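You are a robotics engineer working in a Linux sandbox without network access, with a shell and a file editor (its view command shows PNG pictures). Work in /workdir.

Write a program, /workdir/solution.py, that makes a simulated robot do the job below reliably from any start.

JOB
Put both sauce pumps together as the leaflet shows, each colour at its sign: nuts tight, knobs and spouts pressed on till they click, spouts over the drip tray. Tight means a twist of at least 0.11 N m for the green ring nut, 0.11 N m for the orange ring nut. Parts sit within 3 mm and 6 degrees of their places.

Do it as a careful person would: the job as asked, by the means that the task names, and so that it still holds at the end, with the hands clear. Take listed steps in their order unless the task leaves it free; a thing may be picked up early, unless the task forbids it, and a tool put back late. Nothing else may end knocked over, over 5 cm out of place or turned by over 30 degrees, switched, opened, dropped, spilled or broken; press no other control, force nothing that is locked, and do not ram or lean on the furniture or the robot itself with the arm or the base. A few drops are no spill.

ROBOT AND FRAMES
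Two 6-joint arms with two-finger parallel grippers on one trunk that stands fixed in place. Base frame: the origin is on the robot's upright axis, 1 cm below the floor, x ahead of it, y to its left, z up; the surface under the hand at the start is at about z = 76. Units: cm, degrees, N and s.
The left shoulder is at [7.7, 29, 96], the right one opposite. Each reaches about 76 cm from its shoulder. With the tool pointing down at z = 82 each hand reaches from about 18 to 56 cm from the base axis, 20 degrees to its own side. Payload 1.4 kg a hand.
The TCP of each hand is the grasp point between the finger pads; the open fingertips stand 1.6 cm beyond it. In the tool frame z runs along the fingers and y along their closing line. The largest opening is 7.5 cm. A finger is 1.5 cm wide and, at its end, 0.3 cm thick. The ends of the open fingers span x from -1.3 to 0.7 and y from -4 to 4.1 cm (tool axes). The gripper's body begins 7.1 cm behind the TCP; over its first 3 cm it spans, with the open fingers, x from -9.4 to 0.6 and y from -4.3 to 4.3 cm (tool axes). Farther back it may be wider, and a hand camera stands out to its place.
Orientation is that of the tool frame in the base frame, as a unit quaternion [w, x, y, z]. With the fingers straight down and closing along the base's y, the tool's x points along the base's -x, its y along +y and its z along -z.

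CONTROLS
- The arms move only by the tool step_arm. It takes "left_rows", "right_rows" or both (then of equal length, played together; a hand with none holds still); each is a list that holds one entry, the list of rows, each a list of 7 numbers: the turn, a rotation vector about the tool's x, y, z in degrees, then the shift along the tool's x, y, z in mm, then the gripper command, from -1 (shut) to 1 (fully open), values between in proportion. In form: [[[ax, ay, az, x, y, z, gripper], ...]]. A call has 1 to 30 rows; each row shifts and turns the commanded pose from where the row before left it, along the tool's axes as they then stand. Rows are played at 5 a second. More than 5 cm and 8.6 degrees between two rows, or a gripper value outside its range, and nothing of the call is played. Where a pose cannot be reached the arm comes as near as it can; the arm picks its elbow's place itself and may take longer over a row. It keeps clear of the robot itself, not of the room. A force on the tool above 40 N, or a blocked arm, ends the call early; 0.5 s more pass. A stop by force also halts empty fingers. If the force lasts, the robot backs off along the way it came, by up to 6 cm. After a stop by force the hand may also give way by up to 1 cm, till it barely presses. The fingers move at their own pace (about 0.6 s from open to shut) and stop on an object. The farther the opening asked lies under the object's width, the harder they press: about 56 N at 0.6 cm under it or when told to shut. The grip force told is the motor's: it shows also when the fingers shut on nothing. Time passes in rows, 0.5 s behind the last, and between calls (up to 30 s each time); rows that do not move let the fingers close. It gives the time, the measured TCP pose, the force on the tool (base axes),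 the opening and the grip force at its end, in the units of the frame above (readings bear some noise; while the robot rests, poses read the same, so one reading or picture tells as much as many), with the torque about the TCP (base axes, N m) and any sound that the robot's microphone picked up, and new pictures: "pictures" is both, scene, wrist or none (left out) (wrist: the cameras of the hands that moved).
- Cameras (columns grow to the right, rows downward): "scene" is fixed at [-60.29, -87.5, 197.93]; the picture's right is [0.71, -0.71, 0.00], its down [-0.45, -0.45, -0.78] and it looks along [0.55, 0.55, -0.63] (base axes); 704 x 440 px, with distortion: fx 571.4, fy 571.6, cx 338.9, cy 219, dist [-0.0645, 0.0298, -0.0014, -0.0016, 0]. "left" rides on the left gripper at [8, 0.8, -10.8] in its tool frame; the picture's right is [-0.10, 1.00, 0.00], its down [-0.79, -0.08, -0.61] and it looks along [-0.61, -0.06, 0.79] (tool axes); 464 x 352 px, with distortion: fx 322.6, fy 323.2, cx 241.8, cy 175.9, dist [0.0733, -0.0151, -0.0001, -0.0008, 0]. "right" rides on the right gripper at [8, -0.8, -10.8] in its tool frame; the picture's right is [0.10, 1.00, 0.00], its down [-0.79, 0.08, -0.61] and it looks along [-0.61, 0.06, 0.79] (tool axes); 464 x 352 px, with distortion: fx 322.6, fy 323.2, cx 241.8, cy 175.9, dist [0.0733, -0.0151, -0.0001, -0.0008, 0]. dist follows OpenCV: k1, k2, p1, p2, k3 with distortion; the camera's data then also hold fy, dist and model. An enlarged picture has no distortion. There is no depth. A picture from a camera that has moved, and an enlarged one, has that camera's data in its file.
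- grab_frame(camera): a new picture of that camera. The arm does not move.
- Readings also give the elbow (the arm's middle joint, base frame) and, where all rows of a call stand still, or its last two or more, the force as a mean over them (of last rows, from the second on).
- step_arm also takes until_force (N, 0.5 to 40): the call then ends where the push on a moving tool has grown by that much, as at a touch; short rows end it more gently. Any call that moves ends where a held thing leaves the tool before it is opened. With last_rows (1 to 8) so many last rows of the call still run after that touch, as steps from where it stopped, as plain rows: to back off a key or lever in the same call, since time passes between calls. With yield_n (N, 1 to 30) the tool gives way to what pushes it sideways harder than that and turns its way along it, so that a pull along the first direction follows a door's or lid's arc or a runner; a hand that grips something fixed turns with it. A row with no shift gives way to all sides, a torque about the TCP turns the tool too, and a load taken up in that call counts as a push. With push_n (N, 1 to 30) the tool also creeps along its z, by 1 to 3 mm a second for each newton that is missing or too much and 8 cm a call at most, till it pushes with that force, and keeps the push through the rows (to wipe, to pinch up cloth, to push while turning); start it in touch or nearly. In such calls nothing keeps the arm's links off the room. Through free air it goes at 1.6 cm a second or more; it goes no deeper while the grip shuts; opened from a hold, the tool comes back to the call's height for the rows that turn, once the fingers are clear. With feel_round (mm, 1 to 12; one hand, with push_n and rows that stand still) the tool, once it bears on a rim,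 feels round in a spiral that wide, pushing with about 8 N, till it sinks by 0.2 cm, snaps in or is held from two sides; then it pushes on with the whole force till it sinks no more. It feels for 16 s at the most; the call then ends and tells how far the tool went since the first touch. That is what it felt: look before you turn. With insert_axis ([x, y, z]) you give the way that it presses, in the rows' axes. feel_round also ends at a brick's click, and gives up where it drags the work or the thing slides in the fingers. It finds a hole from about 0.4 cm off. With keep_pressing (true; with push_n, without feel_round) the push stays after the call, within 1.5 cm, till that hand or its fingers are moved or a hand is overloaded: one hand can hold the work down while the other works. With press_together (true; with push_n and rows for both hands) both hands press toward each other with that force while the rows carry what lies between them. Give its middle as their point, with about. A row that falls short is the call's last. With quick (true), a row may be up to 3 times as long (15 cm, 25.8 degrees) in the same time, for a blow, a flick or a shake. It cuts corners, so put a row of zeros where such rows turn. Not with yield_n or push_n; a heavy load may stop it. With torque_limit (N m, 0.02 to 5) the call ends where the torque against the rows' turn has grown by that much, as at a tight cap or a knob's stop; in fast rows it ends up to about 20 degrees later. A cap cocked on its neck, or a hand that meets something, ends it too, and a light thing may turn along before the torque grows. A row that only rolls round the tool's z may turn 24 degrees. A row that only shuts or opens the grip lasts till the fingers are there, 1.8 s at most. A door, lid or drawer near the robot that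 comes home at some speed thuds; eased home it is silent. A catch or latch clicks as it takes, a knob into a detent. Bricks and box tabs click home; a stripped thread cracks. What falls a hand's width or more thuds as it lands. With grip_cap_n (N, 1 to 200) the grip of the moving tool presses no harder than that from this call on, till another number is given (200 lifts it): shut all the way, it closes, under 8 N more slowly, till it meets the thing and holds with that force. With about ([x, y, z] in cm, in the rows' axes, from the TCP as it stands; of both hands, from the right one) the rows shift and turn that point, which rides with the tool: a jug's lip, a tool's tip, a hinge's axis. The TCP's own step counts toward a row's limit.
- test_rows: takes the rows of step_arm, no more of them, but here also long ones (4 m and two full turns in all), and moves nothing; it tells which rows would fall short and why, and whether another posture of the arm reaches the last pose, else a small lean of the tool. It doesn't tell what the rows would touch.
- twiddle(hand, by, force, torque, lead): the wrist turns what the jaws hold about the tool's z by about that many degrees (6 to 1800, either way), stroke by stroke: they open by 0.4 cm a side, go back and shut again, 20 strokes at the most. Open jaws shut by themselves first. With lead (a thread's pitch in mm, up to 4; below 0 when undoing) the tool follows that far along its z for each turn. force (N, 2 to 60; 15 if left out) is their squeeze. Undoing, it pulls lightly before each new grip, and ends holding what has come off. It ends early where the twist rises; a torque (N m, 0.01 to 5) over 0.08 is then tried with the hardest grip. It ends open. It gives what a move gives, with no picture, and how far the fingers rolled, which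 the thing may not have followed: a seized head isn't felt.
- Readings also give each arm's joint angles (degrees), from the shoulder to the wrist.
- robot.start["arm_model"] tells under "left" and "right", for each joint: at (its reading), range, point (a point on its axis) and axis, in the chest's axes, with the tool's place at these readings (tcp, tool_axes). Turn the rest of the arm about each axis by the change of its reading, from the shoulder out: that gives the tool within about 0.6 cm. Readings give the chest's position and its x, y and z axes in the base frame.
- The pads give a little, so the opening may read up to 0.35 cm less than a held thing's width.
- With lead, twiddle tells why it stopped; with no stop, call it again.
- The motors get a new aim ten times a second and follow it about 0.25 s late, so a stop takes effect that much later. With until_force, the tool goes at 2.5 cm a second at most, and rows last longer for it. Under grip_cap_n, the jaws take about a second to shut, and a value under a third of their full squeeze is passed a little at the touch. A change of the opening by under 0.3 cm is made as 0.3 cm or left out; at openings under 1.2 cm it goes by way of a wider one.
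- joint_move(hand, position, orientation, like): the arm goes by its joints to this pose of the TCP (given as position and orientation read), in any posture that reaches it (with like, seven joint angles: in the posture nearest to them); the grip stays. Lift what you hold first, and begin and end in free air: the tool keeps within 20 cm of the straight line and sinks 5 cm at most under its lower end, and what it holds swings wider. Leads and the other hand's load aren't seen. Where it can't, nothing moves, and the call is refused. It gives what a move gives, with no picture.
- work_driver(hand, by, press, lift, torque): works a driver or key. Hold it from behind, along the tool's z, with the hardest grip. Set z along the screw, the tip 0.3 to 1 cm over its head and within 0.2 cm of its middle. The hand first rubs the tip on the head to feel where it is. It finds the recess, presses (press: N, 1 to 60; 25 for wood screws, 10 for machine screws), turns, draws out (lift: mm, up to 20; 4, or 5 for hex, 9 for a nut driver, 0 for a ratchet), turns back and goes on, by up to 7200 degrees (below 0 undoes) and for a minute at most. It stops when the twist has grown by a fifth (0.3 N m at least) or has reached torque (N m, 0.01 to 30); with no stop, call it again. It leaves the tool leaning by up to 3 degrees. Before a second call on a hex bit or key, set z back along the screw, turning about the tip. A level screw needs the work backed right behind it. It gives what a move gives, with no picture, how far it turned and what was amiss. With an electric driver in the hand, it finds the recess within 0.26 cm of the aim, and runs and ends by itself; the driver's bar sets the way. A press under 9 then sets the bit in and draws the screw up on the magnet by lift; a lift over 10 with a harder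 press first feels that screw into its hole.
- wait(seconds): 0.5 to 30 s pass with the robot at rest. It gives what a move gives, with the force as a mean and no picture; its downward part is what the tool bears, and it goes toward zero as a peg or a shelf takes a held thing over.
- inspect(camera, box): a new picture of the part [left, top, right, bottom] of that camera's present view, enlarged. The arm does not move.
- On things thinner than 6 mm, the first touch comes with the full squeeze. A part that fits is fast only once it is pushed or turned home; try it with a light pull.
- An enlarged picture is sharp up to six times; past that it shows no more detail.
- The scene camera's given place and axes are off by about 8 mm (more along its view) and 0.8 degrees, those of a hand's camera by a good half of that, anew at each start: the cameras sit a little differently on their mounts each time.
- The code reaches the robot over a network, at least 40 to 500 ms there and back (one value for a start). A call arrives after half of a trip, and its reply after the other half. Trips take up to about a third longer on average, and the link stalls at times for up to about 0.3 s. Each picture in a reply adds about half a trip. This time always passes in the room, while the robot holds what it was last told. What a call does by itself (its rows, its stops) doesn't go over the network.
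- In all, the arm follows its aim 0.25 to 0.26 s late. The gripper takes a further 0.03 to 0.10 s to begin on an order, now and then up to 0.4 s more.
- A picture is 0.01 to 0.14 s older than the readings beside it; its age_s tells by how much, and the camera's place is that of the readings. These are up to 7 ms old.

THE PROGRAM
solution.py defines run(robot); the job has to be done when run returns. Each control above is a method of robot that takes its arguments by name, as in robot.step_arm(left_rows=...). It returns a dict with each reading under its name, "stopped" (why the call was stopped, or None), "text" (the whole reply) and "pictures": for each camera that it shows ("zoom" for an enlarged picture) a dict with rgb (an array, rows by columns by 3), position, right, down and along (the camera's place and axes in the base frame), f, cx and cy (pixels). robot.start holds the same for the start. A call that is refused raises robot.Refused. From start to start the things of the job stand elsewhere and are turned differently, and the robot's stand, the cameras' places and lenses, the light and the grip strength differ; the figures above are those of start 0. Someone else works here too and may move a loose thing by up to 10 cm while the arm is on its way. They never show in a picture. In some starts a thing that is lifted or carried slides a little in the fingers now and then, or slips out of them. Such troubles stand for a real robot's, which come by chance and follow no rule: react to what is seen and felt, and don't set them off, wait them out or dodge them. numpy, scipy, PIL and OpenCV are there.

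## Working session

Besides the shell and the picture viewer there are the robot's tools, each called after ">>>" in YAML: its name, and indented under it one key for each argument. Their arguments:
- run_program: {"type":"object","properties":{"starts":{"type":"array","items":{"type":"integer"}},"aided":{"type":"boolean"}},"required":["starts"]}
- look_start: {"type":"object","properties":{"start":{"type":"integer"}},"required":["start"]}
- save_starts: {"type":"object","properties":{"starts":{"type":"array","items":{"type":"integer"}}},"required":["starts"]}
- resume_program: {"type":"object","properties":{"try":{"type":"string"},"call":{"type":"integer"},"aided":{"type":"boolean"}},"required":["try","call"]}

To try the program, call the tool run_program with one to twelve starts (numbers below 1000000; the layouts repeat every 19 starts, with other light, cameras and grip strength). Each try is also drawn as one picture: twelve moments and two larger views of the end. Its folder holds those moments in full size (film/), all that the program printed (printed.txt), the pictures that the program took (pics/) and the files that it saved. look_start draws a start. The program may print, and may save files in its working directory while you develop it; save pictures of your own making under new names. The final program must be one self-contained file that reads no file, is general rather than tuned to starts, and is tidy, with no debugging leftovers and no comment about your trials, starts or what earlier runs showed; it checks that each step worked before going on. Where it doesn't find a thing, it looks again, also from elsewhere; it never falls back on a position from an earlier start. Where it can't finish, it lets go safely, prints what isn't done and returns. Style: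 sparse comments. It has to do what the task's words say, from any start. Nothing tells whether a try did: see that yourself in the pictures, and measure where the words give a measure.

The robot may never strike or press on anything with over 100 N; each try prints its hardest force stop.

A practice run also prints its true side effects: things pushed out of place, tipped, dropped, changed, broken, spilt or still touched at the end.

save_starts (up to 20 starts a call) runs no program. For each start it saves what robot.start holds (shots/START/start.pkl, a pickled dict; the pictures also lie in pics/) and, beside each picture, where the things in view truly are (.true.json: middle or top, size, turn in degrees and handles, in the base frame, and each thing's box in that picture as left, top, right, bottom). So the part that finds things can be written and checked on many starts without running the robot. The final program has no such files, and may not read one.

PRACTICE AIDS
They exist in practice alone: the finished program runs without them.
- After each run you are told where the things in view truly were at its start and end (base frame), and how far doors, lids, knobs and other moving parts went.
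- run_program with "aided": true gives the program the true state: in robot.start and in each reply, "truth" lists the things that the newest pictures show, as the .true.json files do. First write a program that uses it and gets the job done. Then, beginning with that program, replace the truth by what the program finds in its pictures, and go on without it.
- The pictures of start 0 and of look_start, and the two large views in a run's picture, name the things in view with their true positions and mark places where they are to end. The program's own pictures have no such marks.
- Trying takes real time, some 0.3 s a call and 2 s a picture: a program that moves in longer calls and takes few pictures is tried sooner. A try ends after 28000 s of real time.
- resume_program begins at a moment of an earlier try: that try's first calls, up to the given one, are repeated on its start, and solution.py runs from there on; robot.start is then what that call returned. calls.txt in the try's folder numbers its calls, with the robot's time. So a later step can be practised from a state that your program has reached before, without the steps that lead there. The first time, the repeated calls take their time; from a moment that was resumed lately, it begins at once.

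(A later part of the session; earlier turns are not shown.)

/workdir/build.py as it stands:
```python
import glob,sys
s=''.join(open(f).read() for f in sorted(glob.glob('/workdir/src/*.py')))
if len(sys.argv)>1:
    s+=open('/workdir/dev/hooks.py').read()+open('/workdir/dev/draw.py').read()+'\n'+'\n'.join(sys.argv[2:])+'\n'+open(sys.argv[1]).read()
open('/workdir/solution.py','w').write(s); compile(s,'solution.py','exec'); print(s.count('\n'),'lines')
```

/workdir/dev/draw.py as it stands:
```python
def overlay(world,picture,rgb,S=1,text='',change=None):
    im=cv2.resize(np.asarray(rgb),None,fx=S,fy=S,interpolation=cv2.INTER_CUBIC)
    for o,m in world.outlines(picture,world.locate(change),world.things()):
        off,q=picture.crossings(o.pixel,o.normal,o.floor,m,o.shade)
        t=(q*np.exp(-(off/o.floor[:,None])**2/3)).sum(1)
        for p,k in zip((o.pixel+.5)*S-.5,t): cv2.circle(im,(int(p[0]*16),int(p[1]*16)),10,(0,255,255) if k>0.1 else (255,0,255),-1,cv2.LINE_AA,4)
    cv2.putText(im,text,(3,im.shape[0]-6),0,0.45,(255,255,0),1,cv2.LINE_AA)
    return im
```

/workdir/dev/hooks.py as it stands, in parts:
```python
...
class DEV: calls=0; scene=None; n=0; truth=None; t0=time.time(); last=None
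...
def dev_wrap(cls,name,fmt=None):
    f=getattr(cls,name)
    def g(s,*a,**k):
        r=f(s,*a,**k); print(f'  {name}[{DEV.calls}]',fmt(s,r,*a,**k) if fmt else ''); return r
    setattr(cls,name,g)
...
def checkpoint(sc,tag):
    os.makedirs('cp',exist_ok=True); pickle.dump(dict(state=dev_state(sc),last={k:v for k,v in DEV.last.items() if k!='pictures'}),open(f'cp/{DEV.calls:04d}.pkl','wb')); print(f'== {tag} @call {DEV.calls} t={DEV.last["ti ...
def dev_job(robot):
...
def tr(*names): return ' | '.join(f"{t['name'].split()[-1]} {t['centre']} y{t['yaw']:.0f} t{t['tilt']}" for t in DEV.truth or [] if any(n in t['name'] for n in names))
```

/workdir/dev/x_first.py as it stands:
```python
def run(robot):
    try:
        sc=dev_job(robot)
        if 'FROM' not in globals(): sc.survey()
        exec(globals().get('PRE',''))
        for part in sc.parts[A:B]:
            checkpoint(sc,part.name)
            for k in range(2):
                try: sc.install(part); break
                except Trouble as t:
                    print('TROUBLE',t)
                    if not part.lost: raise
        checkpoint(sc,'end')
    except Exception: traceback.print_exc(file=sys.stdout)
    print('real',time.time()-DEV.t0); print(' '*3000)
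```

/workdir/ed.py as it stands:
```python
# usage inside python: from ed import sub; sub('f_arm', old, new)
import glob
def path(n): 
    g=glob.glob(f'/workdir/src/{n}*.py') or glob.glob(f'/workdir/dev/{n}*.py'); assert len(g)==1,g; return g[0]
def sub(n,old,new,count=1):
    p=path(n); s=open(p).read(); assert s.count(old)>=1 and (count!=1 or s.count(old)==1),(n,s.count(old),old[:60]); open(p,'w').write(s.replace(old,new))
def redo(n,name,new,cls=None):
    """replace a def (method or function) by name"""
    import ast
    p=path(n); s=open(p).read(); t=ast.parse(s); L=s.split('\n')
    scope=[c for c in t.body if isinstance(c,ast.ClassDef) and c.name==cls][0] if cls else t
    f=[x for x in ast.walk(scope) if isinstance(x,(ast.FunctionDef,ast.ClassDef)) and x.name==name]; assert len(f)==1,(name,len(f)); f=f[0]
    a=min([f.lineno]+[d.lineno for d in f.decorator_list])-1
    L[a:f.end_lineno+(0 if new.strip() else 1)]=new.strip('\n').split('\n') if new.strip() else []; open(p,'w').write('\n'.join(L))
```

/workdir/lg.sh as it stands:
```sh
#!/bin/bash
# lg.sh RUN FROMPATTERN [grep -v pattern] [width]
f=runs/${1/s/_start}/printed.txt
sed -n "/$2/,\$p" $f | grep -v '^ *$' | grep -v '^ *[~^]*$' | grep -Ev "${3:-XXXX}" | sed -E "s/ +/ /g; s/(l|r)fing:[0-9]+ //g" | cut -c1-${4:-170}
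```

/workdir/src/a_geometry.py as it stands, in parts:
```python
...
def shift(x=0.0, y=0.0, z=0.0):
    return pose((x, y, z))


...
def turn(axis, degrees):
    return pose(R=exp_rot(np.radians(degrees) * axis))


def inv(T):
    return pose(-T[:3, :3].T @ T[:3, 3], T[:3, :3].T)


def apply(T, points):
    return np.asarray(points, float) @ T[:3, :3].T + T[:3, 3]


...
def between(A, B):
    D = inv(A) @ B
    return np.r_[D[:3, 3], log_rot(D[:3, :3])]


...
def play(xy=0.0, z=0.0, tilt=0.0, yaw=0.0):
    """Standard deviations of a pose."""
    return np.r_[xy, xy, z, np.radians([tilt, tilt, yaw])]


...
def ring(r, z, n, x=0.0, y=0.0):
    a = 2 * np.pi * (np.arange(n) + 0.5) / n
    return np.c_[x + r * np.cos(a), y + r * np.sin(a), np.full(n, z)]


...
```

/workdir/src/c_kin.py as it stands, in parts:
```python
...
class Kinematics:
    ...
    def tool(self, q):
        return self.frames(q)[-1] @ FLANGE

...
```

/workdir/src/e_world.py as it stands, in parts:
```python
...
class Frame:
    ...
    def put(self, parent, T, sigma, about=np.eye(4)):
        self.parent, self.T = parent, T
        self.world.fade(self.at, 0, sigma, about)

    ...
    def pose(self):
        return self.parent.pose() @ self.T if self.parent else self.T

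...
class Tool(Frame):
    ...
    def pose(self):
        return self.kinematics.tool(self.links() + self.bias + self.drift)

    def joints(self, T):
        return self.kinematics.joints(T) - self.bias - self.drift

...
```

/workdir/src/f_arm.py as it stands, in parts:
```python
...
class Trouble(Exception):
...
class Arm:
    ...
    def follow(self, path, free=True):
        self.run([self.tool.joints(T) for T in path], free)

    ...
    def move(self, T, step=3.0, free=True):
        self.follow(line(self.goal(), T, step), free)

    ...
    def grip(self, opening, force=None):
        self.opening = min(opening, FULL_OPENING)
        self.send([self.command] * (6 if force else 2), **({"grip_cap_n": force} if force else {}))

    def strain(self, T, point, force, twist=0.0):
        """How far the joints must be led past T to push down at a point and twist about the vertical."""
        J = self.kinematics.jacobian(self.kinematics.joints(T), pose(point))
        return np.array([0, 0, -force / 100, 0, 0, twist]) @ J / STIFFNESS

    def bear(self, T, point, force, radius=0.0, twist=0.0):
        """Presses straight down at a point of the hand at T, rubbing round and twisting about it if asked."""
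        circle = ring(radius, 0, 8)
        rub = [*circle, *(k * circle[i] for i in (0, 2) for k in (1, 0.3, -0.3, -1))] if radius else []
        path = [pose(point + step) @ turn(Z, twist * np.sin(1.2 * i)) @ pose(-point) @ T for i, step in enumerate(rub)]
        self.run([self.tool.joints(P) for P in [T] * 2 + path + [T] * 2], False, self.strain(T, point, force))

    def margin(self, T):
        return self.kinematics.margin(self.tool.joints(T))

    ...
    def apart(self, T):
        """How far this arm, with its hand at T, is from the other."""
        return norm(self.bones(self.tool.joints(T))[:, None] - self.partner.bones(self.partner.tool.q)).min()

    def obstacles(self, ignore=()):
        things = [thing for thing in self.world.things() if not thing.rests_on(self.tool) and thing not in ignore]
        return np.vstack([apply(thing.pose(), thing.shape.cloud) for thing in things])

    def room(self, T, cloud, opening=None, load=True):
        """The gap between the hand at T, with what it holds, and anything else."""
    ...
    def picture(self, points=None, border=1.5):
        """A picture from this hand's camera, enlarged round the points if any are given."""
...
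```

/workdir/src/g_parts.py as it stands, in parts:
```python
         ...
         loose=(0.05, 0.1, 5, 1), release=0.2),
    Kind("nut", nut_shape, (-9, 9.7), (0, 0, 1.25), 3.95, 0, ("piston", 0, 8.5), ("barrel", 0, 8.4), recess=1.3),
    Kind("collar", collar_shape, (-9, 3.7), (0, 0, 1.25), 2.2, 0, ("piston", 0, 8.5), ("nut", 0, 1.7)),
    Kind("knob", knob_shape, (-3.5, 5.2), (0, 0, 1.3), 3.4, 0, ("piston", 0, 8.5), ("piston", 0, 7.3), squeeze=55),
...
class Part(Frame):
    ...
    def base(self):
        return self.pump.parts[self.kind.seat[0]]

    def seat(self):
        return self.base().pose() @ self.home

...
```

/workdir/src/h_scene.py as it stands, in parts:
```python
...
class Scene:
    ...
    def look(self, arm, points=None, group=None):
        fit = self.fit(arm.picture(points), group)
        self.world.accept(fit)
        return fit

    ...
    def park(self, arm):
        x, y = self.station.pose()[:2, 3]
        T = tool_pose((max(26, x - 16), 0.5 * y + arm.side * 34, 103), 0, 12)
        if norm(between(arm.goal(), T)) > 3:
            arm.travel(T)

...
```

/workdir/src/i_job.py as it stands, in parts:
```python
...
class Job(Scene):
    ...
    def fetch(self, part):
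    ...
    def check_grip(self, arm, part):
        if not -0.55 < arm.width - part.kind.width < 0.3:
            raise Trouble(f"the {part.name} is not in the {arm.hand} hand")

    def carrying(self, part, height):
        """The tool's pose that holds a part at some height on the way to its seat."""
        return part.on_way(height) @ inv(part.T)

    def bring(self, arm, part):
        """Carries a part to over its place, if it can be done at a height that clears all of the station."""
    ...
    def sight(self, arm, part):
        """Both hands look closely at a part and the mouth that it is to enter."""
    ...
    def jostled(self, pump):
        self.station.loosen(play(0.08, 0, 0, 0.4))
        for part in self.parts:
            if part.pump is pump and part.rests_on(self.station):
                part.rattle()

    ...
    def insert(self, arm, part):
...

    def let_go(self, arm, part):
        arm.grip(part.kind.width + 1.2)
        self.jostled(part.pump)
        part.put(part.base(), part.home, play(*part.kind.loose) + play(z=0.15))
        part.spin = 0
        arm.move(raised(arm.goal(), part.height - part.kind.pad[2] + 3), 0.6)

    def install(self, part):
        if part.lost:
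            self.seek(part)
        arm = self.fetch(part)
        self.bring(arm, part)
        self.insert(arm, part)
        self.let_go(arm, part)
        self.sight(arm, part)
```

>>> resume_program:
  try: "021_start0"
  call: 443
  aided: true

```text
start 0: the program ran to its end; ended at 1222 s after 74 calls; force stops 0; side effects: pumps nut tartare is still touched; picture: runs/022_start0/film.png
truly, at the start (base frame, cm): sauce station middle [35.5, 2.5, 78.3], turned -94.0 degrees; sauce jar middle [46.8, 19.9, 80.7], turned -92.0 degrees; green jar lid middle [47.1, 30.4, 77.9], turned -92.0 degrees; green pump barrel middle [34.7, 18.3, 81.3], turned -92.0 degrees; valve ball middle [27.9, 15.5, 77.3], turned 8.0 degrees; pump spring middle [25.9, 23.6, 78.5], turned -92.0 degrees; green piston middle [35.0, 25.1, 80.7], turned -92.0 degrees; portion collar middle [26.1, 29.1, 77.3], turned -92.0 degrees; sauce jar middle [45.6, -15.4, 80.7], turned -92.0 degrees; orange jar lid middle [45.2, -25.9, 77.9], turned -92.0 degrees; orange pump barrel middle [33.6, -13.0, 81.3], turned -92.0 degrees; valve ball middle [27.2, -11.5, 77.3], turned 23.0 degrees; orange piston middle [33.4, -19.8, 80.7], turned -92.0 degrees; portion collar middle [24.3, -23.2, 77.3], turned -92.0 degrees; green ring nut middle [26.3, 35.1, 77.3], turned -92.0 degrees; green pump knob middle [31.6, 30.5, 77.7], turned -92.0 degrees
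truly, at the end (base frame, cm): sauce station middle [35.5, 2.5, 78.3], turned -94.0 degrees; sauce jar middle [39.2, 7.1, 81.0], turned -95.0 degrees; green jar lid middle [39.3, 7.1, 86.0], turned -95.0 degrees; green pump barrel middle [41.4, 6.8, 83.2], turned -98.0 degrees; green piston middle [41.5, 7.0, 88.9], turned -114.0 degrees; portion collar middle [26.1, 29.2, 77.3], turned -92.0 degrees; sauce jar middle [38.5, -2.6, 81.0], turned -94.0 degrees; orange jar lid middle [38.5, -2.6, 86.0], turned -93.0 degrees; orange pump barrel middle [40.7, -2.6, 83.1], turned -93.0 degrees; orange piston middle [40.6, -2.5, 88.8], turned -65.0 degrees; portion collar middle [24.3, -23.2, 77.3], turned -92.0 degrees; green ring nut middle [41.4, 6.9, 87.7], turned 172.0 degrees; green pump knob middle [31.7, 30.5, 77.7], turned -92.0 degrees; green spout middle [35.2, 35.6, 79.7], turned -92.0 degrees; orange ring nut middle [24.1, -29.2, 77.3], turned -92.0 degrees; orange pump knob middle [29.7, -24.9, 77.7], turned -92.0 degrees
```

```bash
cd /workdir && ./lg.sh 022s0 '(' 'travel|sees|File|==' 250
```

```text
[(-120, -5, 25, -1.1), (-100, 16, 25, 0.3), (-80, 27, 25, 3.0), (-60, 33, 25, 3.0), (-40, 38, 25, 3.0), (-20, 41, 25, 1.7), (0, 42, 25, 1.4), (20, 41, 24, 1.7), (40, 38, 23, 2.1), (60, 33, 20, 1.3), (80, 28, 19, 1.6), (100, 19, 18, 2.9), (120, -1, 18
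444 -35 rise 0.97 lag 0.1 F [-2.3 0.1 -1. ] M 0.08 nut [41.6, 7.1, 88.5] y141 t0
445 -70 rise 0.99 lag 0.2 F [ 0.1 -0.5 1. ] M 0.07 nut [41.6, 7.1, 88.5] y106 t0
 move[446] left err [-0.1 -0.06 0.05] F [ 0.1 -0.5 -1. ] M [-0.02 -0.06 0.06]
 grip[447] left (5.2,) width 5.22 F [-1.1 0.6 0. ] grip 0.1
 move[449] left err [ 0.13 -0.02 0.31] F [-0.3 0.7 -0.4] M [-0.01 0.01 -0.01]
 grip[450] left (0, 10) width 3.89 F [-0.8 2.5 0.2] grip 11.4
451 35 rise 1.16 lag 0.4 F [1.2 0. 4.4] M 0.03 nut [41.6, 7.1, 88.5] y73 t0
452 0 rise 1.14 lag 0.5 F [ 0.2 -0.6 3.8] M 0.09 nut [41.6, 7.1, 88.4] y39 t0
453 -35 rise 1.00 lag 0.3 F [-2.8 1. 1.8] M 0.07 nut [41.6, 7.1, 88.4] y4 t0
454 -70 rise 0.98 lag 0.3 F [-3.6 1.5 1.5] M 0.04 nut [41.6, 7.1, 88.4] y-30 t0
 move[455] left err [-0.08 -0.19 0.05] F [-1.8 0.6 1.6] M [ 0.02 -0.07 0.04]
 grip[456] left (5.2,) width 5.17 F [-1.1 0.3 0.3] grip 0.0
 move[458] left err [-0.03 -0.08 0.03] F [-1. 2. -0.5] M [-0.01 -0.04 -0.02]
 grip[459] left (0, 10) width 3.92 F [-1.3 0.2 -0.3] grip 14.1
460 35 rise 0.93 lag 0.3 F [ 2. -2.2 5.6] M 0.09 nut [41.6, 7.0, 88.3] y-64 t0
461 0 rise 0.91 lag 0.4 F [-0.9 -1.5 1. ] M 0.07 nut [41.6, 7.1, 88.3] y-99 t0
462 -35 rise 0.82 lag 0.2 F [-4.6 1.6 1.3] M 0.04 nut [41.6, 7.1, 88.3] y-134 t1
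463 -70 rise 0.79 lag 0.4 F [-3.3 0.2 0.8] M 0.02 nut [41.6, 7.1, 88.3] y-169 t0
 move[464] left err [-0.08 -0.13 0.08] F [-1.3 1.2 0.4] M [ 0. -0.05 0.04]
 grip[465] left (5.2,) width 5.24 F [ 1.3 -0.3 0.5] grip 0.0
 move[467] left err [ 0.08 -0.15 0.14] F [ 0.3 -0.2 0.7] M [-0.04 0.01 -0.01]
 grip[468] left (0, 10) width 3.92 F [0.1 1. 0.6] grip 12.0
469 35 rise 0.85 lag 0.1 F [ 1.3 -1.6 6.7] M 0.0 nut [41.6, 7.0, 88.2] y158 t0
470 0 rise 0.80 lag 0.3 F [ 1.7 -1.4 4.6] M 0.04 nut [41.6, 7.0, 88.2] y124 t0
471 -35 rise 0.76 lag 0.5 F [-1.6 -0.1 2.9] M 0.05 nut [41.6, 7.1, 88.2] y89 t0
472 -70 rise 0.69 lag 0.4 F [-2.1 0.1 3. ] M 0.05 nut [41.6, 7.1, 88.1] y54 t0
 move[473] left err [-0.12 -0.15 0.03] F [-3.1 1.5 0.9] M [-0.03 0.02 0.05]
 grip[474] left (5.2,) width 5.24 F [-0.6 0.8 -0.1] grip 0.1
 move[476] left err [0. 0.06 0.07] F [ 0.3 -0.1 -0.8] M [-0.05 -0.04 0.05]
 grip[477] left (0, 10) width 3.89 F [-0.3 0.8 -0.2] grip 8.2
478 35 rise 0.69 lag 0.4 F [ 0.5 -1.1 1. ] M 0.07 nut [41.6, 7.1, 88.1] y19 t0
479 0 rise 0.66 lag 0.3 F [-0.1 -0.8 3.9] M 0.07 nut [41.6, 7.1, 88.1] y-17 t0
480 -35 rise 0.58 lag 0.3 F [-4.1 0.4 1.8] M 0.1 nut [41.6, 7.1, 88.1] y-52 t0
481 -70 rise 0.55 lag 0.4 F [-1.1 0.5 1.9] M 0.06 nut [41.6, 7.1, 88.0] y-87 t0
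 move[482] left err [-0.12 -0.15 0.02] F [-2.9 0.4 0.7] M [-0.01 -0.11 0.03]
 grip[483] left (5.2,) width 5.17 F [-1.3 0.9 0.5] grip 0.0
 move[485] left err [ 0.1 -0. -0. ] F [-2.1 1.2 -1. ] M [-0.01 -0.01 -0.01]
 grip[486] left (0, 10) width 3.94 F [-1.2 2.1 -0.7] grip 11.4
487 35 rise 0.53 lag 0.2 F [ 1.1 -1.9 1.9] M 0.04 nut [41.6, 7.1, 88.0] y-122 t0
488 0 rise 0.50 lag 0.4 F [ 0.9 -0.9 2.1] M 0.06 nut [41.6, 7.1, 88.0] y-156 t0
489 -35 rise 0.41 lag 0.2 F [-3.3 2.5 1.9] M 0.05 nut [41.6, 7.1, 87.9] y169 t0
490 -70 rise 0.43 lag 0.2 F [-2.5 1.4 2. ] M 0.07 nut [41.6, 7.1, 87.9] y133 t0
 move[491] left err [-0.1 -0.15 0. ] F [-2.9 0.8 1.2] M [ 0. -0.06 0.01]
 grip[492] left (5.2,) width 5.15 F [ 0.4 0. -0.6] grip 0.1
 move[494] left err [ 0.1 -0.08 -0.04] F [-1.5 1.5 -0.1] M [-0.05 -0.04 -0.02]
 grip[495] left (0, 10) width 3.91 F [-2.4 0.6 -0.8] grip 11.8
496 35 rise 0.38 lag -0.3 F [ 1.8 -1.3 3.8] M 0.04 nut [41.6, 7.0, 87.9] y100 t0
497 0 rise 0.34 lag -0.1 F [ 0.1 -2. 4.9] M 0.08 nut [41.6, 7.0, 87.9] y66 t0
498 -35 rise 0.25 lag 0.1 F [-3.4 0.6 1. ] M 0.03 nut [41.6, 7.0, 87.8] y31 t0
499 -70 rise 0.24 lag 0.4 F [-0.6 -0.6 2.6] M 0.07 nut [41.6, 7.0, 87.8] y-3 t0
 move[500] left err [-0.15 -0.15 0.04] F [-2.4 2. -0.3] M [-0.01 -0.04 0.02]
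 grip[501] left (5.2,) width 5.2 F [-0.8 0. 0.1] grip 0.0
 move[503] left err [-0.03 -0.01 0.01] F [-2.2 1.5 -0.6] M [-0.04 -0.02 -0.03]
 grip[504] left (0, 10) width 3.94 F [-1.5 0.8 -0.1] grip 12.9
505 35 rise 0.15 lag 0.4 F [ 0.5 -1.6 4.2] M 0.05 nut [41.5, 7.0, 87.8] y-34 t0
506 0 rise 0.10 lag 0.5 F [ 0.5 -0.8 3.4] M 0.04 nut [41.5, 7.1, 87.7] y-69 t0
507 -35 rise 0.07 lag 0.1 F [-1.7 0.4 0.6] M 0.03 nut [41.5, 7.1, 87.7] y-104 t0
508 -70 rise 0.04 lag 0.5 F [-4.9 1.8 1.8] M 0.06 nut [41.5, 7.1, 87.7] y-139 t0
 move[509] left err [-0.19 -0.28 0.03] F [-1.1 -0.3 -0.8] M [-0.05 -0.06 0.03]
 grip[510] left (5.2,) width 5.24 F [-1.2 0.9 -0.2] grip 0.1
 move[512] left err [0.09 0.15 0.02] F [-3.4 2.1 -1.3] M [-0.05 -0.02 -0.04]
 grip[513] left (0, 10) width 3.91 F [-0.3 1.2 -0.6] grip 11.3
514 35 rise 0.02 lag 0.5 F [ 1.5 -1.3 2. ] M 0.11 nut [41.5, 7.0, 87.7] y-170 t0
515 0 rise -0.07 lag 1.6 F [ 1. -1.9 2.9] M 0.29 nut [41.4, 6.9, 87.7] y172 t1
Traceback (most recent call last):
<run_path>.Trouble: tight
 look 516 l x2.4 gpist:76 gnut:64
 look 517 r x4.9 gtray:72 glid:76 gbarr:54 gnut:56 opist:73
 sight[517] green nut 0.45 off [ 0.02 -0.12 0.05] yaw 1.5 tilt 0.9 pad [ 0.49 -0.05 0.56]
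real 539.850387096405
```

```bash
cd /workdir && cat > dev/x_nut.py <<'E'
def run(robot):
    try:
        sc=dev_job(robot); part=sc.parts[12]; arm=sc.arms[0]; s0=part.spin
        def at(a,rise): return part.seat()@shift(z=rise)@turn(Z,s0+a)@inv(part.T)
        a=70; arm.grip(0,30); arm.partner.picture()
        while a>-70:
                rise=part.rise(); path=[at(b,rise-0.15) for b in np.linspace(a,a-5,3)[1:]]; a-=5
                arm.run([arm.tool.joints(T) for T in path],False,arm.strain(path[-1],part.pose()[:3,3],4.0))
                d=between(at(a,rise)@part.T,part.pose())
                print(DEV.calls,a,'(lag %.1f'%(np.degrees(d[5])),'F',arm.force,'M',arm.torque[2],tr('green ring'),tr('green pump barrel')[-8:],tr('station')[-8:])
                if abs(arm.torque[2])>0.8: raise Trouble('tight')
    except Exception: traceback.print_exc(file=sys.stdout)
    print('real',time.time()-DEV.t0); print(' '*3000)
E
python3 build.py dev/x_nut.py 'FROM="022s0",512'
```

```text
1590 lines
```

>>> resume_program:
  try: "022_start0"
  call: 512
  aided: true

```text
start 0: the program ran to its end; ended at 1256 s after 30 calls; force stops 0; side effects: pumps nut tartare is still touched; picture: runs/023_start0/film.png
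truly, at the start (base frame, cm): sauce station middle [35.5, 2.5, 78.3], turned -94.0 degrees; sauce jar middle [46.8, 19.9, 80.7], turned -92.0 degrees; green jar lid middle [47.1, 30.4, 77.9], turned -92.0 degrees; green pump barrel middle [34.7, 18.3, 81.3], turned -92.0 degrees; valve ball middle [27.9, 15.5, 77.3], turned 8.0 degrees; pump spring middle [25.9, 23.6, 78.5], turned -92.0 degrees; green piston middle [35.0, 25.1, 80.7], turned -92.0 degrees; portion collar middle [26.1, 29.1, 77.3], turned -92.0 degrees; sauce jar middle [45.6, -15.4, 80.7], turned -92.0 degrees; orange jar lid middle [45.2, -25.9, 77.9], turned -92.0 degrees; orange pump barrel middle [33.6, -13.0, 81.3], turned -92.0 degrees; valve ball middle [27.2, -11.5, 77.3], turned 23.0 degrees; orange piston middle [33.4, -19.8, 80.7], turned -92.0 degrees; portion collar middle [24.3, -23.2, 77.3], turned -92.0 degrees; green ring nut middle [26.3, 35.1, 77.3], turned -92.0 degrees; green pump knob middle [31.6, 30.5, 77.7], turned -92.0 degrees
truly, at the end (base frame, cm): sauce station middle [35.5, 2.5, 78.3], turned -94.0 degrees; sauce jar middle [39.3, 7.1, 81.0], turned -94.0 degrees; green jar lid middle [39.3, 7.2, 86.0], turned -94.0 degrees; green pump barrel middle [41.5, 7.1, 83.1], turned -96.0 degrees; green piston middle [41.6, 7.2, 88.8], turned -113.0 degrees; portion collar middle [26.1, 29.2, 77.3], turned -92.0 degrees; sauce jar middle [38.5, -2.6, 81.0], turned -94.0 degrees; orange jar lid middle [38.5, -2.6, 86.0], turned -94.0 degrees; orange pump barrel middle [40.7, -2.6, 83.1], turned -94.0 degrees; orange piston middle [40.6, -2.5, 88.8], turned -65.0 degrees; portion collar middle [24.3, -23.2, 77.3], turned -92.0 degrees; green ring nut middle [41.5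, 7.2, 87.6], turned 173.0 degrees; green pump knob middle [31.7, 30.5, 77.7], turned -92.0 degrees; green spout middle [35.2, 35.6, 79.7], turned -92.0 degrees; orange ring nut middle [24.1, -29.2, 77.3], turned -92.0 degrees; orange pump knob middle [29.7, -24.9, 77.7], turned -92.0 degrees
```

```bash
cd /workdir && ./lg.sh 023s0 '(' 'travel|sees|File|==' 150
```

```text
 grip[513] left (0, 30) width 3.89 F [-0.4 0.9 0.6] grip 25.9
515 65 (lag 0.3 F [-0.6 -0.8 5.7] M 0.08 nut [41.5, 7.0, 87.7] y-141 t0 y-92 t0 y-94 t0
516 60 (lag 0.1 F [-1. -0.3 5.2] M 0.04 nut [41.5, 7.0, 87.7] y-146 t0 y-92 t0 y-94 t0
517 55 (lag 0.2 F [ 1.2 -1.3 7.3] M 0.06 nut [41.5, 7.0, 87.7] y-151 t0 y-92 t0 y-94 t0
518 50 (lag 0.0 F [ 1.5 -0.3 5.4] M 0.09 nut [41.5, 6.9, 87.7] y-155 t0 y-92 t0 y-94 t0
519 45 (lag 0.5 F [ 2.1 -1.2 6.6] M 0.07 nut [41.5, 6.9, 87.7] y-160 t0 y-92 t0 y-94 t0
520 40 (lag 0.5 F [ 2.5 -0.5 7.1] M 0.13 nut [41.5, 7.0, 87.7] y-165 t0 y-95 t0 y-94 t0
521 35 (lag 0.7 F [ 0.3 -1.3 5.4] M 0.1 nut [41.5, 7.0, 87.7] y-170 t0 y-96 t0 y-94 t0
522 30 (lag 0.9 F [ 0. -2.1 7.4] M 0.14 nut [41.5, 7.0, 87.7] y-174 t0 y-96 t0 y-94 t0
523 25 (lag 0.9 F [ 0.9 -1.5 6.6] M 0.18 nut [41.5, 7.0, 87.6] y-179 t0 y-96 t0 y-94 t0
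524 20 (lag 1.0 F [ 0.2 -1.4 3.4] M 0.15 nut [41.4, 6.9, 87.7] y178 t0 y-97 t0 y-94 t0
525 15 (lag 1.4 F [ 1.6 -2. 6.3] M 0.15 nut [41.4, 6.9, 87.6] y175 t0 y-97 t0 y-94 t0
526 10 (lag 2.0 F [-2.3 -0.6 4.7] M 0.38 nut [41.4, 6.9, 87.6] y171 t0 y-98 t0 y-94 t0
527 5 (lag 3.9 F [ 0.1 -2.4 4.7] M 0.68 nut [41.4, 6.9, 87.7] y171 t1 y-98 t1 y-94 t0
528 0 (lag 4.4 F [-1.7 -2.3 3.1] M 0.72 nut [41.4, 6.9, 87.7] y171 t1 y-99 t1 y-94 t0
529 -5 (lag 3.1 F [-0.3 -1.6 3.5] M 0.54 nut [41.4, 6.9, 87.7] y171 t1 y-98 t1 y-94 t0
530 -10 (lag 2.7 F [-2.6 0.3 3.8] M 0.38 nut [41.4, 6.9, 87.7] y171 t1 y-98 t1 y-94 t0
531 -15 (lag 1.3 F [-2.6 0.8 4.6] M 0.22 nut [41.4, 6.9, 87.7] y172 t1 y-98 t1 y-94 t0
532 -20 (lag 1.5 F [-1.2 0.3 5.2] M 0.26 nut [41.4, 7.0, 87.7] y172 t1 y-98 t1 y-94 t0
533 -25 (lag 4.3 F [-2.3 -0.7 3.9] M 0.67 nut [41.4, 7.0, 87.7] y171 t1 y-98 t1 y-94 t0
534 -30 (lag 4.2 F [-1.7 -1. 4.7] M 0.62 nut [41.4, 7.0, 87.7] y171 t1 y-98 t1 y-94 t0
535 -35 (lag 3.4 F [-1. -2.6 5.5] M 0.6 nut [41.4, 7.0, 87.7] y171 t1 y-98 t1 y-94 t0
536 -40 (lag 1.6 F [-2. -2.3 3.4] M 0.18 nut [41.4, 7.0, 87.7] y172 t1 y-98 t1 y-94 t0
537 -45 (lag 1.2 F [-3.9 -0.8 3.5] M 0.33 nut [41.5, 7.0, 87.7] y172 t1 y-98 t1 y-94 t0
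538 -50 (lag 1.6 F [-4.4 -0.5 3.2] M 0.39 nut [41.5, 7.0, 87.7] y172 t1 y-98 t0 y-94 t0
539 -55 (lag 2.4 F [-3.1 -0.8 1.1] M 0.56 nut [41.5, 7.0, 87.7] y171 t1 y-98 t1 y-94 t0
540 -60 (lag 2.5 F [-0.1 -2.6 4.4] M 0.46 nut [41.5, 7.0, 87.7] y171 t1 y-98 t1 y-94 t0
541 -65 (lag 0.5 F [-1.3 -1.9 4.6] M 0.12 nut [41.5, 7.2, 87.6] y173 t0 y-96 t0 y-94 t0
542 -70 (lag 0.8 F [-4.8 -0.1 2.4] M 0.32 nut [41.5, 7.2, 87.6] y173 t0 y-96 t0 y-94 t0
real 517.2578251361847
```

```bash
cd /workdir && cat > e.py <<'E'
from ed import *
sub('g_parts','("barrel", 0, 8.4), recess=1.3),','("barrel", 0, 8.48),\n         recess=1.3, release=0.95),')
sub('g_parts','("nut", 0, 1.7)),','("nut", 0, 1.7),\n         loose=(0.07, 0.03, 0.3, 1), release=0.1),')
sub('i_job','SLID = ','PITCH, TIGHT = 0.3, 0.23\nSLID = ')
sub('i_job','''    def let_go(self''','''    def stroke(self, arm, nut, grasp):
        """The angles, in the order of tightening, through which the hand can swing round the nut."""
        cloud = arm.obstacles(nut.pump.parts.values())

        def free(angle):
            poses = [nut.seat() @ shift(z=rise) @ turn(Z, angle) @ grasp for rise in (0, 1)]
            return all(arm.margin(T) > 3 and arm.apart(T) > 20 and arm.room(T, cloud, 5.2, False) > 0.6 for T in poses)

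        first, last = (len(list(itertools.takewhile(free, way * np.arange(6, 80, 6)))) for way in (1, -1))
        if first + last < 3:
            raise Trouble(f"no room to turn the {nut.name}")
        return 6 * np.arange(first, -last - 1, -1)

    def screw(self, arm, nut):
        """Turns the nut down stroke by stroke, with a grip light enough to slip before anything is strained."""
        self.park(arm.partner)
        grasp, rise = turn(Z, nut.spin) @ inv(nut.T), nut.rise()
        angles = self.stroke(arm, nut, grasp)

        def hand(angle, height):
            return nut.seat() @ shift(z=height) @ turn(Z, angle) @ grasp

        angle = 0
        for _ in range(2000 // np.ptp(angles)):
            arm.grip(nut.kind.width + 1.3)
            arm.follow([hand(a, rise) for a in range(angle, angles[0] + 1, 6)])
            self.jostled(nut.pump)
            nut.put(nut.base(), nut.home @ shift(z=rise), play(0.04, 0.12, 1, 1))
            self.look(arm, apply(nut.seat(), ring(3, 0, 6)))
            rise = nut.rise()
            arm.move(hand(angles[0], rise))
            arm.grip(0, 17)
            self.check_grip(arm, nut)
            height = (inv(nut.seat()) @ arm.tool.pose() @ inv(grasp))[2, 3]
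            for some in np.array_split(angles[1:], len(angles) - 1 if rise < 0.25 else len(angles) // 8 + 1):
                sunk, angle = PITCH * (angles[0] - some) / 360, some[-1]
                path = [hand(a, height - 0.1 - down) for a, down in zip(some, sunk)]
                arm.run([arm.tool.joints(T) for T in path], False, [arm.strain(T, nut.seat()[:3, 3], 2.5) for T in path])
                if arm.torque[2] > TIGHT:
                    break
            tight, rise = arm.torque[2] > TIGHT, max(rise - sunk[-1], 0)
            arm.move(hand(angle + 2 * tight, height - sunk[-1]), free=False)
            if tight and rise < 0.3:
                return
        raise Trouble(f"the {nut.name} does not get tight")

    def press(self, arm, part):
        """Pushes a part down ever harder, till it clicks."""
        for force in range(5, 34, 3):
            T = self.carrying(part, part.rise())
            arm.bear(T, (T @ part.T)[:3, 3], force)
            if "click" in arm.reply["text"]:
                break
        clicked, T = "click" in arm.reply["text"], self.carrying(part, part.rise())
        arm.run([arm.tool.joints(T)] * 8, False, np.outer(np.linspace(1, 0, 8), arm.strain(T, (T @ part.T)[:3, 3], force)))
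        if not clicked:
            raise Trouble(f"the {part.name} does not click")

    def let_go(self''')
sub('i_job','''        self.let_go(arm, part)
        self.sight''','''        if part.kind.name == "nut":
            self.screw(arm, part)
        if part.kind.name in ("knob", "spout"):
            self.press(arm, part)
        self.let_go(arm, part)
        self.sight''')
sub('hooks',"def tr(","dev_wrap(Job,'stroke',lambda s,r,*a:f'{r[[0,-1]]}')\ndev_wrap(Job,'check_grip',lambda s,r,arm,p:f'rise {p.rise():.2f}')\ndef tr(")
E
python3 e.py; python3 build.py dev/x_first.py 'A,B=12,16' 'FROM="020s0",410'
```

```text
1660 lines
```

>>> resume_program:
  try: "020_start0"
  call: 410
  aided: true

```text
start 0: the program ran to its end; ended at 1598 s after 281 calls; force stops 0; side effects: none; picture: runs/024_start0/film.png
truly, at the start (base frame, cm): sauce station middle [35.5, 2.5, 78.3], turned -94.0 degrees; sauce jar middle [46.8, 19.9, 80.7], turned -92.0 degrees; green jar lid middle [47.1, 30.4, 77.9], turned -92.0 degrees; green pump barrel middle [34.7, 18.3, 81.3], turned -92.0 degrees; valve ball middle [27.9, 15.5, 77.3], turned 8.0 degrees; pump spring middle [25.9, 23.6, 78.5], turned -92.0 degrees; green piston middle [35.0, 25.1, 80.7], turned -92.0 degrees; portion collar middle [26.1, 29.1, 77.3], turned -92.0 degrees; sauce jar middle [45.6, -15.4, 80.7], turned -92.0 degrees; orange jar lid middle [45.2, -25.9, 77.9], turned -92.0 degrees; orange pump barrel middle [33.6, -13.0, 81.3], turned -92.0 degrees; valve ball middle [27.2, -11.5, 77.3], turned 23.0 degrees; orange piston middle [33.4, -19.8, 80.7], turned -92.0 degrees; portion collar middle [24.3, -23.2, 77.3], turned -92.0 degrees; green ring nut middle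 [26.3, 35.1, 77.3], turned -92.0 degrees; green pump knob middle [31.6, 30.5, 77.7], turned -92.0 degrees
truly, at the end (base frame, cm): sauce station middle [35.5, 2.5, 78.3], turned -94.0 degrees; sauce jar middle [39.3, 7.1, 81.0], turned -94.0 degrees; green jar lid middle [39.3, 7.1, 86.0], turned -95.0 degrees; green pump barrel middle [41.6, 7.0, 83.1], turned -97.0 degrees; green piston middle [41.6, 7.0, 88.8], turned -108.0 degrees; portion collar middle [41.5, 7.0, 89.3], turned -66.0 degrees; sauce jar middle [38.5, -2.5, 81.0], turned -94.0 degrees; orange jar lid middle [38.5, -2.5, 86.0], turned -95.0 degrees; orange pump barrel middle [40.7, -2.7, 83.1], turned -97.0 degrees; orange piston middle [40.7, -2.7, 88.8], turned -65.0 degrees; portion collar middle [40.7, -2.7, 89.3], turned -120.0 degrees; green ring nut middle [41.6, 7.0, 87.7], turned 179.0 degrees; green pump knob middle [31.7, 30.5, 77.7], turned -92.0 degrees; green spout middle [35.2, 35.6, 79.7], turned -92.0 degrees; orange ring nut middle [40.7, -2.7, 87.6], turned 9.0 degrees; orange pump knob middle [29.7, -24.9, 77.7], turned -92.0 degrees
```

```bash
cd /workdir && ./lg.sh 024s0 '==' 'travel|sees|look| grip|move|settle|bear|plan' 100 | sed -E 's/check_grip//' | awk '/^ \[[0-9]+\] rise/{printf "%s",$0; next} {print}'
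```

```text
== green nut @call 410 t=980 real=1
 [419] rise -10.20 [423] rise 8.03 sight[427] green nut 0.64 off [-0.2 -0.05 8.05] yaw -0.1 tilt 0.3 pad [ 0.02 -0.02 0.96]
 sight[431] green nut 0.63 off [0.03 0.2 6.92] yaw -0.1 tilt 0.6 pad [ 0.02 -0.02 0.96]
 work_in[432] True rise 4.42 goal 4.67 miss 0.13
 work_in[434] True rise 0.99 goal 1.10 miss 0.08
 stroke[435] [ 78 -78]
 [440] rise 1.00 [450] rise 0.89 [460] rise 0.75 [470] rise 0.63 [480] rise 0.48 [490] rise 0.37 [500] rise 0.24 sight[531] green nut 0.55 off [0.01 0. 0.07] yaw 0.0 tilt 0.0
== orange nut @call 531 t=1226 real=533
 [539] rise -10.29 [543] rise 8.03 sight[547] orange nut 0.60 off [-0.02 0.22 7.77] yaw 0.2 tilt 0.7 pad [-0.1 -0. 0.8]
 sight[553] orange nut 0.61 off [-0.01 -0.03 6.86] yaw 0.1 tilt 0.4 pad [-0.09 -0.01 0.79]
 work_in[554] True rise 4.43 goal 4.67 miss 0.12
 work_in[556] True rise 1.06 goal 1.10 miss 0.09
 stroke[557] [ 78 -78]
 [562] rise 1.03 [572] rise 0.91 [582] rise 0.77 [592] rise 0.64 [602] rise 0.50 [612] rise 0.37 [622] rise 0.25 [632] rise 0.14 sight[640] orange nut 0.54 off [-0.01 -0.01 0.1 ] yaw 0.0 tilt 0.0
== green collar @call 640 t=1475 real=993
 [647] rise -11.89 [650] rise 6.50 sight[654] green collar 0.59 off [-0.23 0.05 6.37] yaw -0.3 tilt 0.7 pad [-0.2 0. 0.77]
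 sight[659] green collar 0.55 off [0.11 0.05 5.23] yaw -0.1 tilt 0.1 pad [-0.2 0. 0.78]
 work_in[660] True rise 3.65 goal 4.13 miss 0.18
 work_in[662] True rise 0.18 goal 0.25 miss 0.15
 sight[666] green collar 0.68 off [-0.04 -0. 0.05] yaw 0.0 tilt 0.2
== orange collar @call 666 t=1538 real=1063
 [673] rise -12.09 [676] rise 5.65 sight[680] orange collar 0.47 off [-0.08 0.06 5.47] yaw 0.2 tilt 1.8 pad [ 0.36 -0. 1.11]
 sight[685] orange collar 0.52 off [0.01 0.1 5.06] yaw 0.1 tilt 0.7 pad [ 0.36 -0.01 1.13]
 work_in[686] True rise 3.84 goal 4.16 miss 0.06
 work_in[687] True rise 0.00 goal 0.25 miss 0.02
 sight[691] orange collar 0.67 off [ 0.01 -0.07 0.06] yaw -0.0 tilt 0.2
== end @call 691 t=1596 real=1128
real 1127.5561945438385
```

```bash
cd /workdir && python3 - <<'E'
from ed import *
sub('i_job','0.3, 0.23','0.3, 0.35'); sub('i_job','arm.grip(0, 17)','arm.grip(0, 24)')
E
cat > dev/x_nut.py <<'E'
def run(robot):
    sc=dev_job(robot)
    for i,nm in ((16,('green pump knob','green piston')),(18,('green spout','green jar lid'))):
      try:
        part=sc.parts[i]; checkpoint(sc,part.name)
        arm=sc.fetch(part); sc.bring(arm,part)
        part.kind.release=1.05
        sc.insert(arm,part); checkpoint(sc,'over'); print(tr(*nm))
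        for force in range(2,34,3):
            T=sc.carrying(part,part.rise()); arm.bear(T,(T@part.T)[:3,3],force); print('   rise %.2f'%part.rise(),tr(*nm))
            if 'click' in arm.reply['text']: break
        T=sc.carrying(part,part.rise())
        arm.run([arm.tool.joints(T)] * 8, False, np.outer(np.linspace(1, 0, 8), arm.strain(T, (T @ part.T)[:3, 3], force)))
        sc.sight(arm,part); print(tr(*nm))
        sc.let_go(arm,part); sc.sight(arm,part); print(tr(*nm))
      except Exception: traceback.print_exc(file=sys.stdout)
    checkpoint(sc,'end'); print(' '*3000)
E
python3 build.py dev/x_nut.py 'FROM="024s0",691'
```

```text
1661 lines
```

>>> resume_program:
  try: "024_start0"
  call: 691
  aided: true

```text
start 0: the program ran to its end; ended at 1794 s after 93 calls; force stops 0; side effects: none; picture: runs/025_start0/film.png
truly, at the start (base frame, cm): sauce station middle [35.5, 2.5, 78.3], turned -94.0 degrees; sauce jar middle [46.8, 19.9, 80.7], turned -92.0 degrees; green jar lid middle [47.1, 30.4, 77.9], turned -92.0 degrees; green pump barrel middle [34.7, 18.3, 81.3], turned -92.0 degrees; valve ball middle [27.9, 15.5, 77.3], turned 8.0 degrees; pump spring middle [25.9, 23.6, 78.5], turned -92.0 degrees; green piston middle [35.0, 25.1, 80.7], turned -92.0 degrees; portion collar middle [26.1, 29.1, 77.3], turned -92.0 degrees; sauce jar middle [45.6, -15.4, 80.7], turned -92.0 degrees; orange jar lid middle [45.2, -25.9, 77.9], turned -92.0 degrees; orange pump barrel middle [33.6, -13.0, 81.3], turned -92.0 degrees; valve ball middle [27.2, -11.5, 77.3], turned 23.0 degrees; orange piston middle [33.4, -19.8, 80.7], turned -92.0 degrees; portion collar middle [24.3, -23.2, 77.3], turned -92.0 degrees; green ring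 nut middle [26.3, 35.1, 77.3], turned -92.0 degrees; green pump knob middle [31.6, 30.5, 77.7], turned -92.0 degrees
truly, at the end (base frame, cm): sauce station middle [35.5, 2.5, 78.3], turned -94.0 degrees; sauce jar middle [39.3, 7.1, 81.0], turned -94.0 degrees; green jar lid middle [39.4, 7.1, 86.0], turned -95.0 degrees; green pump barrel middle [41.6, 7.0, 83.1], turned -96.0 degrees; green piston middle [41.7, 7.0, 88.8], turned -108.0 degrees; portion collar middle [41.6, 7.0, 89.3], turned -65.0 degrees; sauce jar middle [38.5, -2.5, 81.0], turned -94.0 degrees; orange jar lid middle [38.5, -2.5, 86.0], turned -95.0 degrees; orange pump barrel middle [40.7, -2.7, 83.1], turned -97.0 degrees; orange piston middle [40.7, -2.7, 88.8], turned -65.0 degrees; portion collar middle [40.7, -2.7, 89.3], turned -120.0 degrees; green ring nut middle [41.6, 7.0, 87.7], turned 179.0 degrees; green pump knob middle [41.7, 7.0, 93.1], turned -126.0 degrees; green spout middle [32.8, 7.6, 89.3], turned -94.0 degrees; orange ring nut middle [40.7, -2.7, 87.6], turned 9.0 degrees; orange pump knob middle [29.7, -24.9, 77.7], turned -92.0 degrees
```

```bash
cd /workdir && ./lg.sh 025s0 '==' 'travel|sees|look|grip|move|settle|plan' 120 | sed -E 's/M \[.*//' | awk '/bear/{printf "%s",$0; next} {print}'
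```

```text
== green knob @call 691 t=1596 real=1153
 sight[707] green knob 0.60 off [ 0.02 -0.07 2.47] yaw -0.2 tilt 1.8 pad [-0.06 -0.01 1.01]
 sight[712] green knob 0.60 off [-0. -0.11 1.75] yaw 0.2 tilt 0.1 pad [-0.05 -0.01 1. ]
 sight[716] green knob 0.61 off [-0.03 0. 1.64] yaw -0.1 tilt 0.1 pad [-0.05 -0.01 1. ]
 work_in[717] True rise 0.80 goal 1.20 miss 0.04
== over @call 717 t=1661 real=1222
piston [41.6, 7.0, 88.8] y-108 t0 | knob [41.5, 7.0, 94.0] y-126 t1
 bear[718] (2,) d [-0.13 0.1 -0.38] F [ 1.1 -1.3 0.8]  rise 0.42 piston [41.6, 7.1, 88.8] y-108 t1 | knob [41.5, 7.2, 93.7] y-126 t1
 bear[719] (5,) d [-0.05 0.14 -0.48] F [ 2. -1.4 3.6]  rise -0.06 piston [41.6, 7.1, 88.8] y-108 t1 | knob [41.6, 7.2, 93.2] y-126 t1
 bear[720] (8,) d [-0.03 0.08 -0.11] F [ 1.7 -1.3 7.8]  rise -0.17 piston [41.6, 7.0, 88.8] y-108 t1 | knob [41.6, 7.1, 93.2] y-126 t1
 bear[721] (11,) d [-0.04 0.05 -0.07] F [ 0.6 -0.3 11.8]  rise -0.24 piston [41.6, 7.0, 88.8] y-108 t1 | knob [41.6, 7.1, 93.2] y-126 t2
 bear[722] (14,) d [-0.02 0.05 -0.08] F [-0.7 0.2 13.1]  rise -0.32 piston [41.6, 7.0, 88.8] y-108 t1 | knob [41.6, 7.1, 93.2] y-126 t2
 bear[723] (17,) d [-0.02 0.02 -0.05] F [-1.8 1.1 15.2]  rise -0.37 piston [41.6, 7.0, 88.8] y-108 t0 | knob [41.7, 7.1, 93.2] y-126 t2
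 bear[724] (20,) d [-0. -0.01 -0.09] F [-2.2 0.2 19.4]  rise -0.46 piston [41.7, 7.0, 88.8] y-108 t0 | knob [41.7, 7.1, 93.2] y-126 t2
 [725] step_arm: None ['heard: snap']
 bear[725] (23,) d [-0.1 -0.03 -0.12] F [-1.5 -0.5 22.7]  rise -0.58 piston [41.7, 7.0, 88.8] y-108 t0 | knob [41.6, 7.1, 93.1] y-126 t2
 bear[726] (26,) d [-0.22 0.1 -0.26] F [-0.7 0.5 25. ]  rise -0.84 piston [41.7, 7.0, 88.8] y-108 t0 | knob [41.6, 7.1, 93.1] y-126 t1
 bear[727] (29,) d [-0.31 0.06 -0.42] F [-1.7 0.5 26.7]  rise -1.26 piston [41.7, 7.0, 88.8] y-108 t0 | knob [41.7, 7.1, 93.1] y-126 t1
 bear[728] (32,) d [-0.26 0.05 -0.09] F [-1.7 -1.1 30.9]  rise -1.35 piston [41.7, 7.0, 88.8] y-108 t0 | knob [41.7, 7.0, 93.1] y-126 t1
 sight[731] green knob 0.57 off [ 0.09 0.05 -0.14] yaw 0.2 tilt 1.4 pad [-0.05 -0.01 0.98]
piston [41.7, 7.0, 88.8] y-108 t0 | knob [41.7, 7.1, 93.1] y-126 t1
 sight[735] green knob 0.66 off [ 0.01 0. -0.03] yaw -0.0 tilt 0.2
piston [41.7, 7.0, 88.8] y-108 t0 | knob [41.7, 7.0, 93.1] y-126 t0
== green spout @call 735 t=1688 real=1319
 sight[751] green spout 0.61 off [-0.32 0.25 9.96] yaw -0.6 tilt 1.5 pad [-0.1 -0.01 1.02]
 sight[755] green spout 0.67 off [0.11 0.13 1.79] yaw 0.2 tilt 0.7 pad [-0.1 -0.01 1.02]
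 sight[760] green spout 0.65 off [-0.01 -0.1 1.93] yaw -0.2 tilt 0.1 pad [-0.09 -0.01 1.01]
 sight[765] green spout 0.67 off [-0.05 0.02 1.72] yaw -0.2 tilt 0.2 pad [-0.1 -0.01 1.02]
 work_in[766] True rise 1.14 goal 1.20 miss 0.13
== over @call 766 t=1766 real=1399
lid [39.4, 7.1, 86.0] y-94 t0 | spout [32.9, 7.6, 90.4] y-95 t0
 bear[767] (2,) d [-0.06 0.04 -0.2 ] F [-0.1 -0.9 -0.3]  rise 0.94 lid [39.3, 7.1, 86.0] y-95 t0 | spout [32.8, 7.7, 90.3] y-94 t1
 bear[768] (5,) d [-0.14 0.05 -0.63] F [-0.4 -1.4 1.1]  rise 0.31 lid [39.3, 7.1, 86.0] y-95 t0 | spout [32.8, 7.7, 89.6] y-94 t0
 bear[769] (8,) d [-0.15 0.04 -0.24] F [-0.1 -0.5 8. ]  rise 0.07 lid [39.3, 7.1, 86.0] y-95 t0 | spout [32.8, 7.7, 89.4] y-94 t0
 bear[770] (11,) d [-0.16 0.02 -0.1 ] F [-0.8 0.7 13.4]  rise -0.03 lid [39.3, 7.1, 86.0] y-95 t0 | spout [32.8, 7.7, 89.4] y-94 t0
 bear[771] (14,) d [-0.2 -0.02 -0.07] F [-0.4 0.3 16.6]  rise -0.09 lid [39.3, 7.1, 86.0] y-95 t0 | spout [32.8, 7.7, 89.4] y-94 t0
 [772] step_arm: None ['heard: snap']
 bear[772] (17,) d [-0.21 -0.02 -0.12] F [-0.5 -1.2 17.8]  rise -0.21 lid [39.3, 7.1, 86.0] y-95 t0 | spout [32.8, 7.7, 89.3] y-94 t0
 bear[773] (20,) d [-0.3 0.01 -0.09] F [-0.2 -0.5 22.4]  rise -0.30 lid [39.3, 7.1, 86.0] y-95 t0 | spout [32.8, 7.7, 89.3] y-94 t0
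 bear[774] (23,) d [-0.45 0.07 -0.15] F [-0.7 0.7 23.5]  rise -0.46 lid [39.3, 7.1, 86.0] y-95 t0 | spout [32.8, 7.6, 89.3] y-94 t0
 bear[775] (26,) d [-0.56 0.12 -0.3 ] F [-0.2 -0.2 26.6]  rise -0.76 lid [39.3, 7.1, 86.0] y-95 t0 | spout [32.8, 7.6, 89.3] y-94 t0
 bear[776] (29,) d [-0.58 0.09 -0.15] F [-1.1 0. 31.8]  rise -0.91 lid [39.3, 7.1, 86.0] y-95 t0 | spout [32.8, 7.6, 89.3] y-94 t0
 bear[777] (32,) d [-0.61 0.07 -0.06] F [-0.6 -0.2 35.3]  rise -0.97 lid [39.3, 7.1, 86.0] y-95 t0 | spout [32.8, 7.6, 89.3] y-94 t0
 sight[780] green spout 0.66 off [-0. -0.03 0.06] yaw 0.0 tilt 0.6 pad [-0.1 -0.01 1.02]
lid [39.4, 7.1, 86.0] y-95 t0 | spout [32.8, 7.6, 89.3] y-94 t0
 sight[784] green spout 0.70 off [-0.02 0.01 0.04] yaw 0.3 tilt 0.1
lid [39.4, 7.1, 86.0] y-95 t0 | spout [32.8, 7.6, 89.3] y-94 t0
== end @call 784 t=1793 real=1487
```

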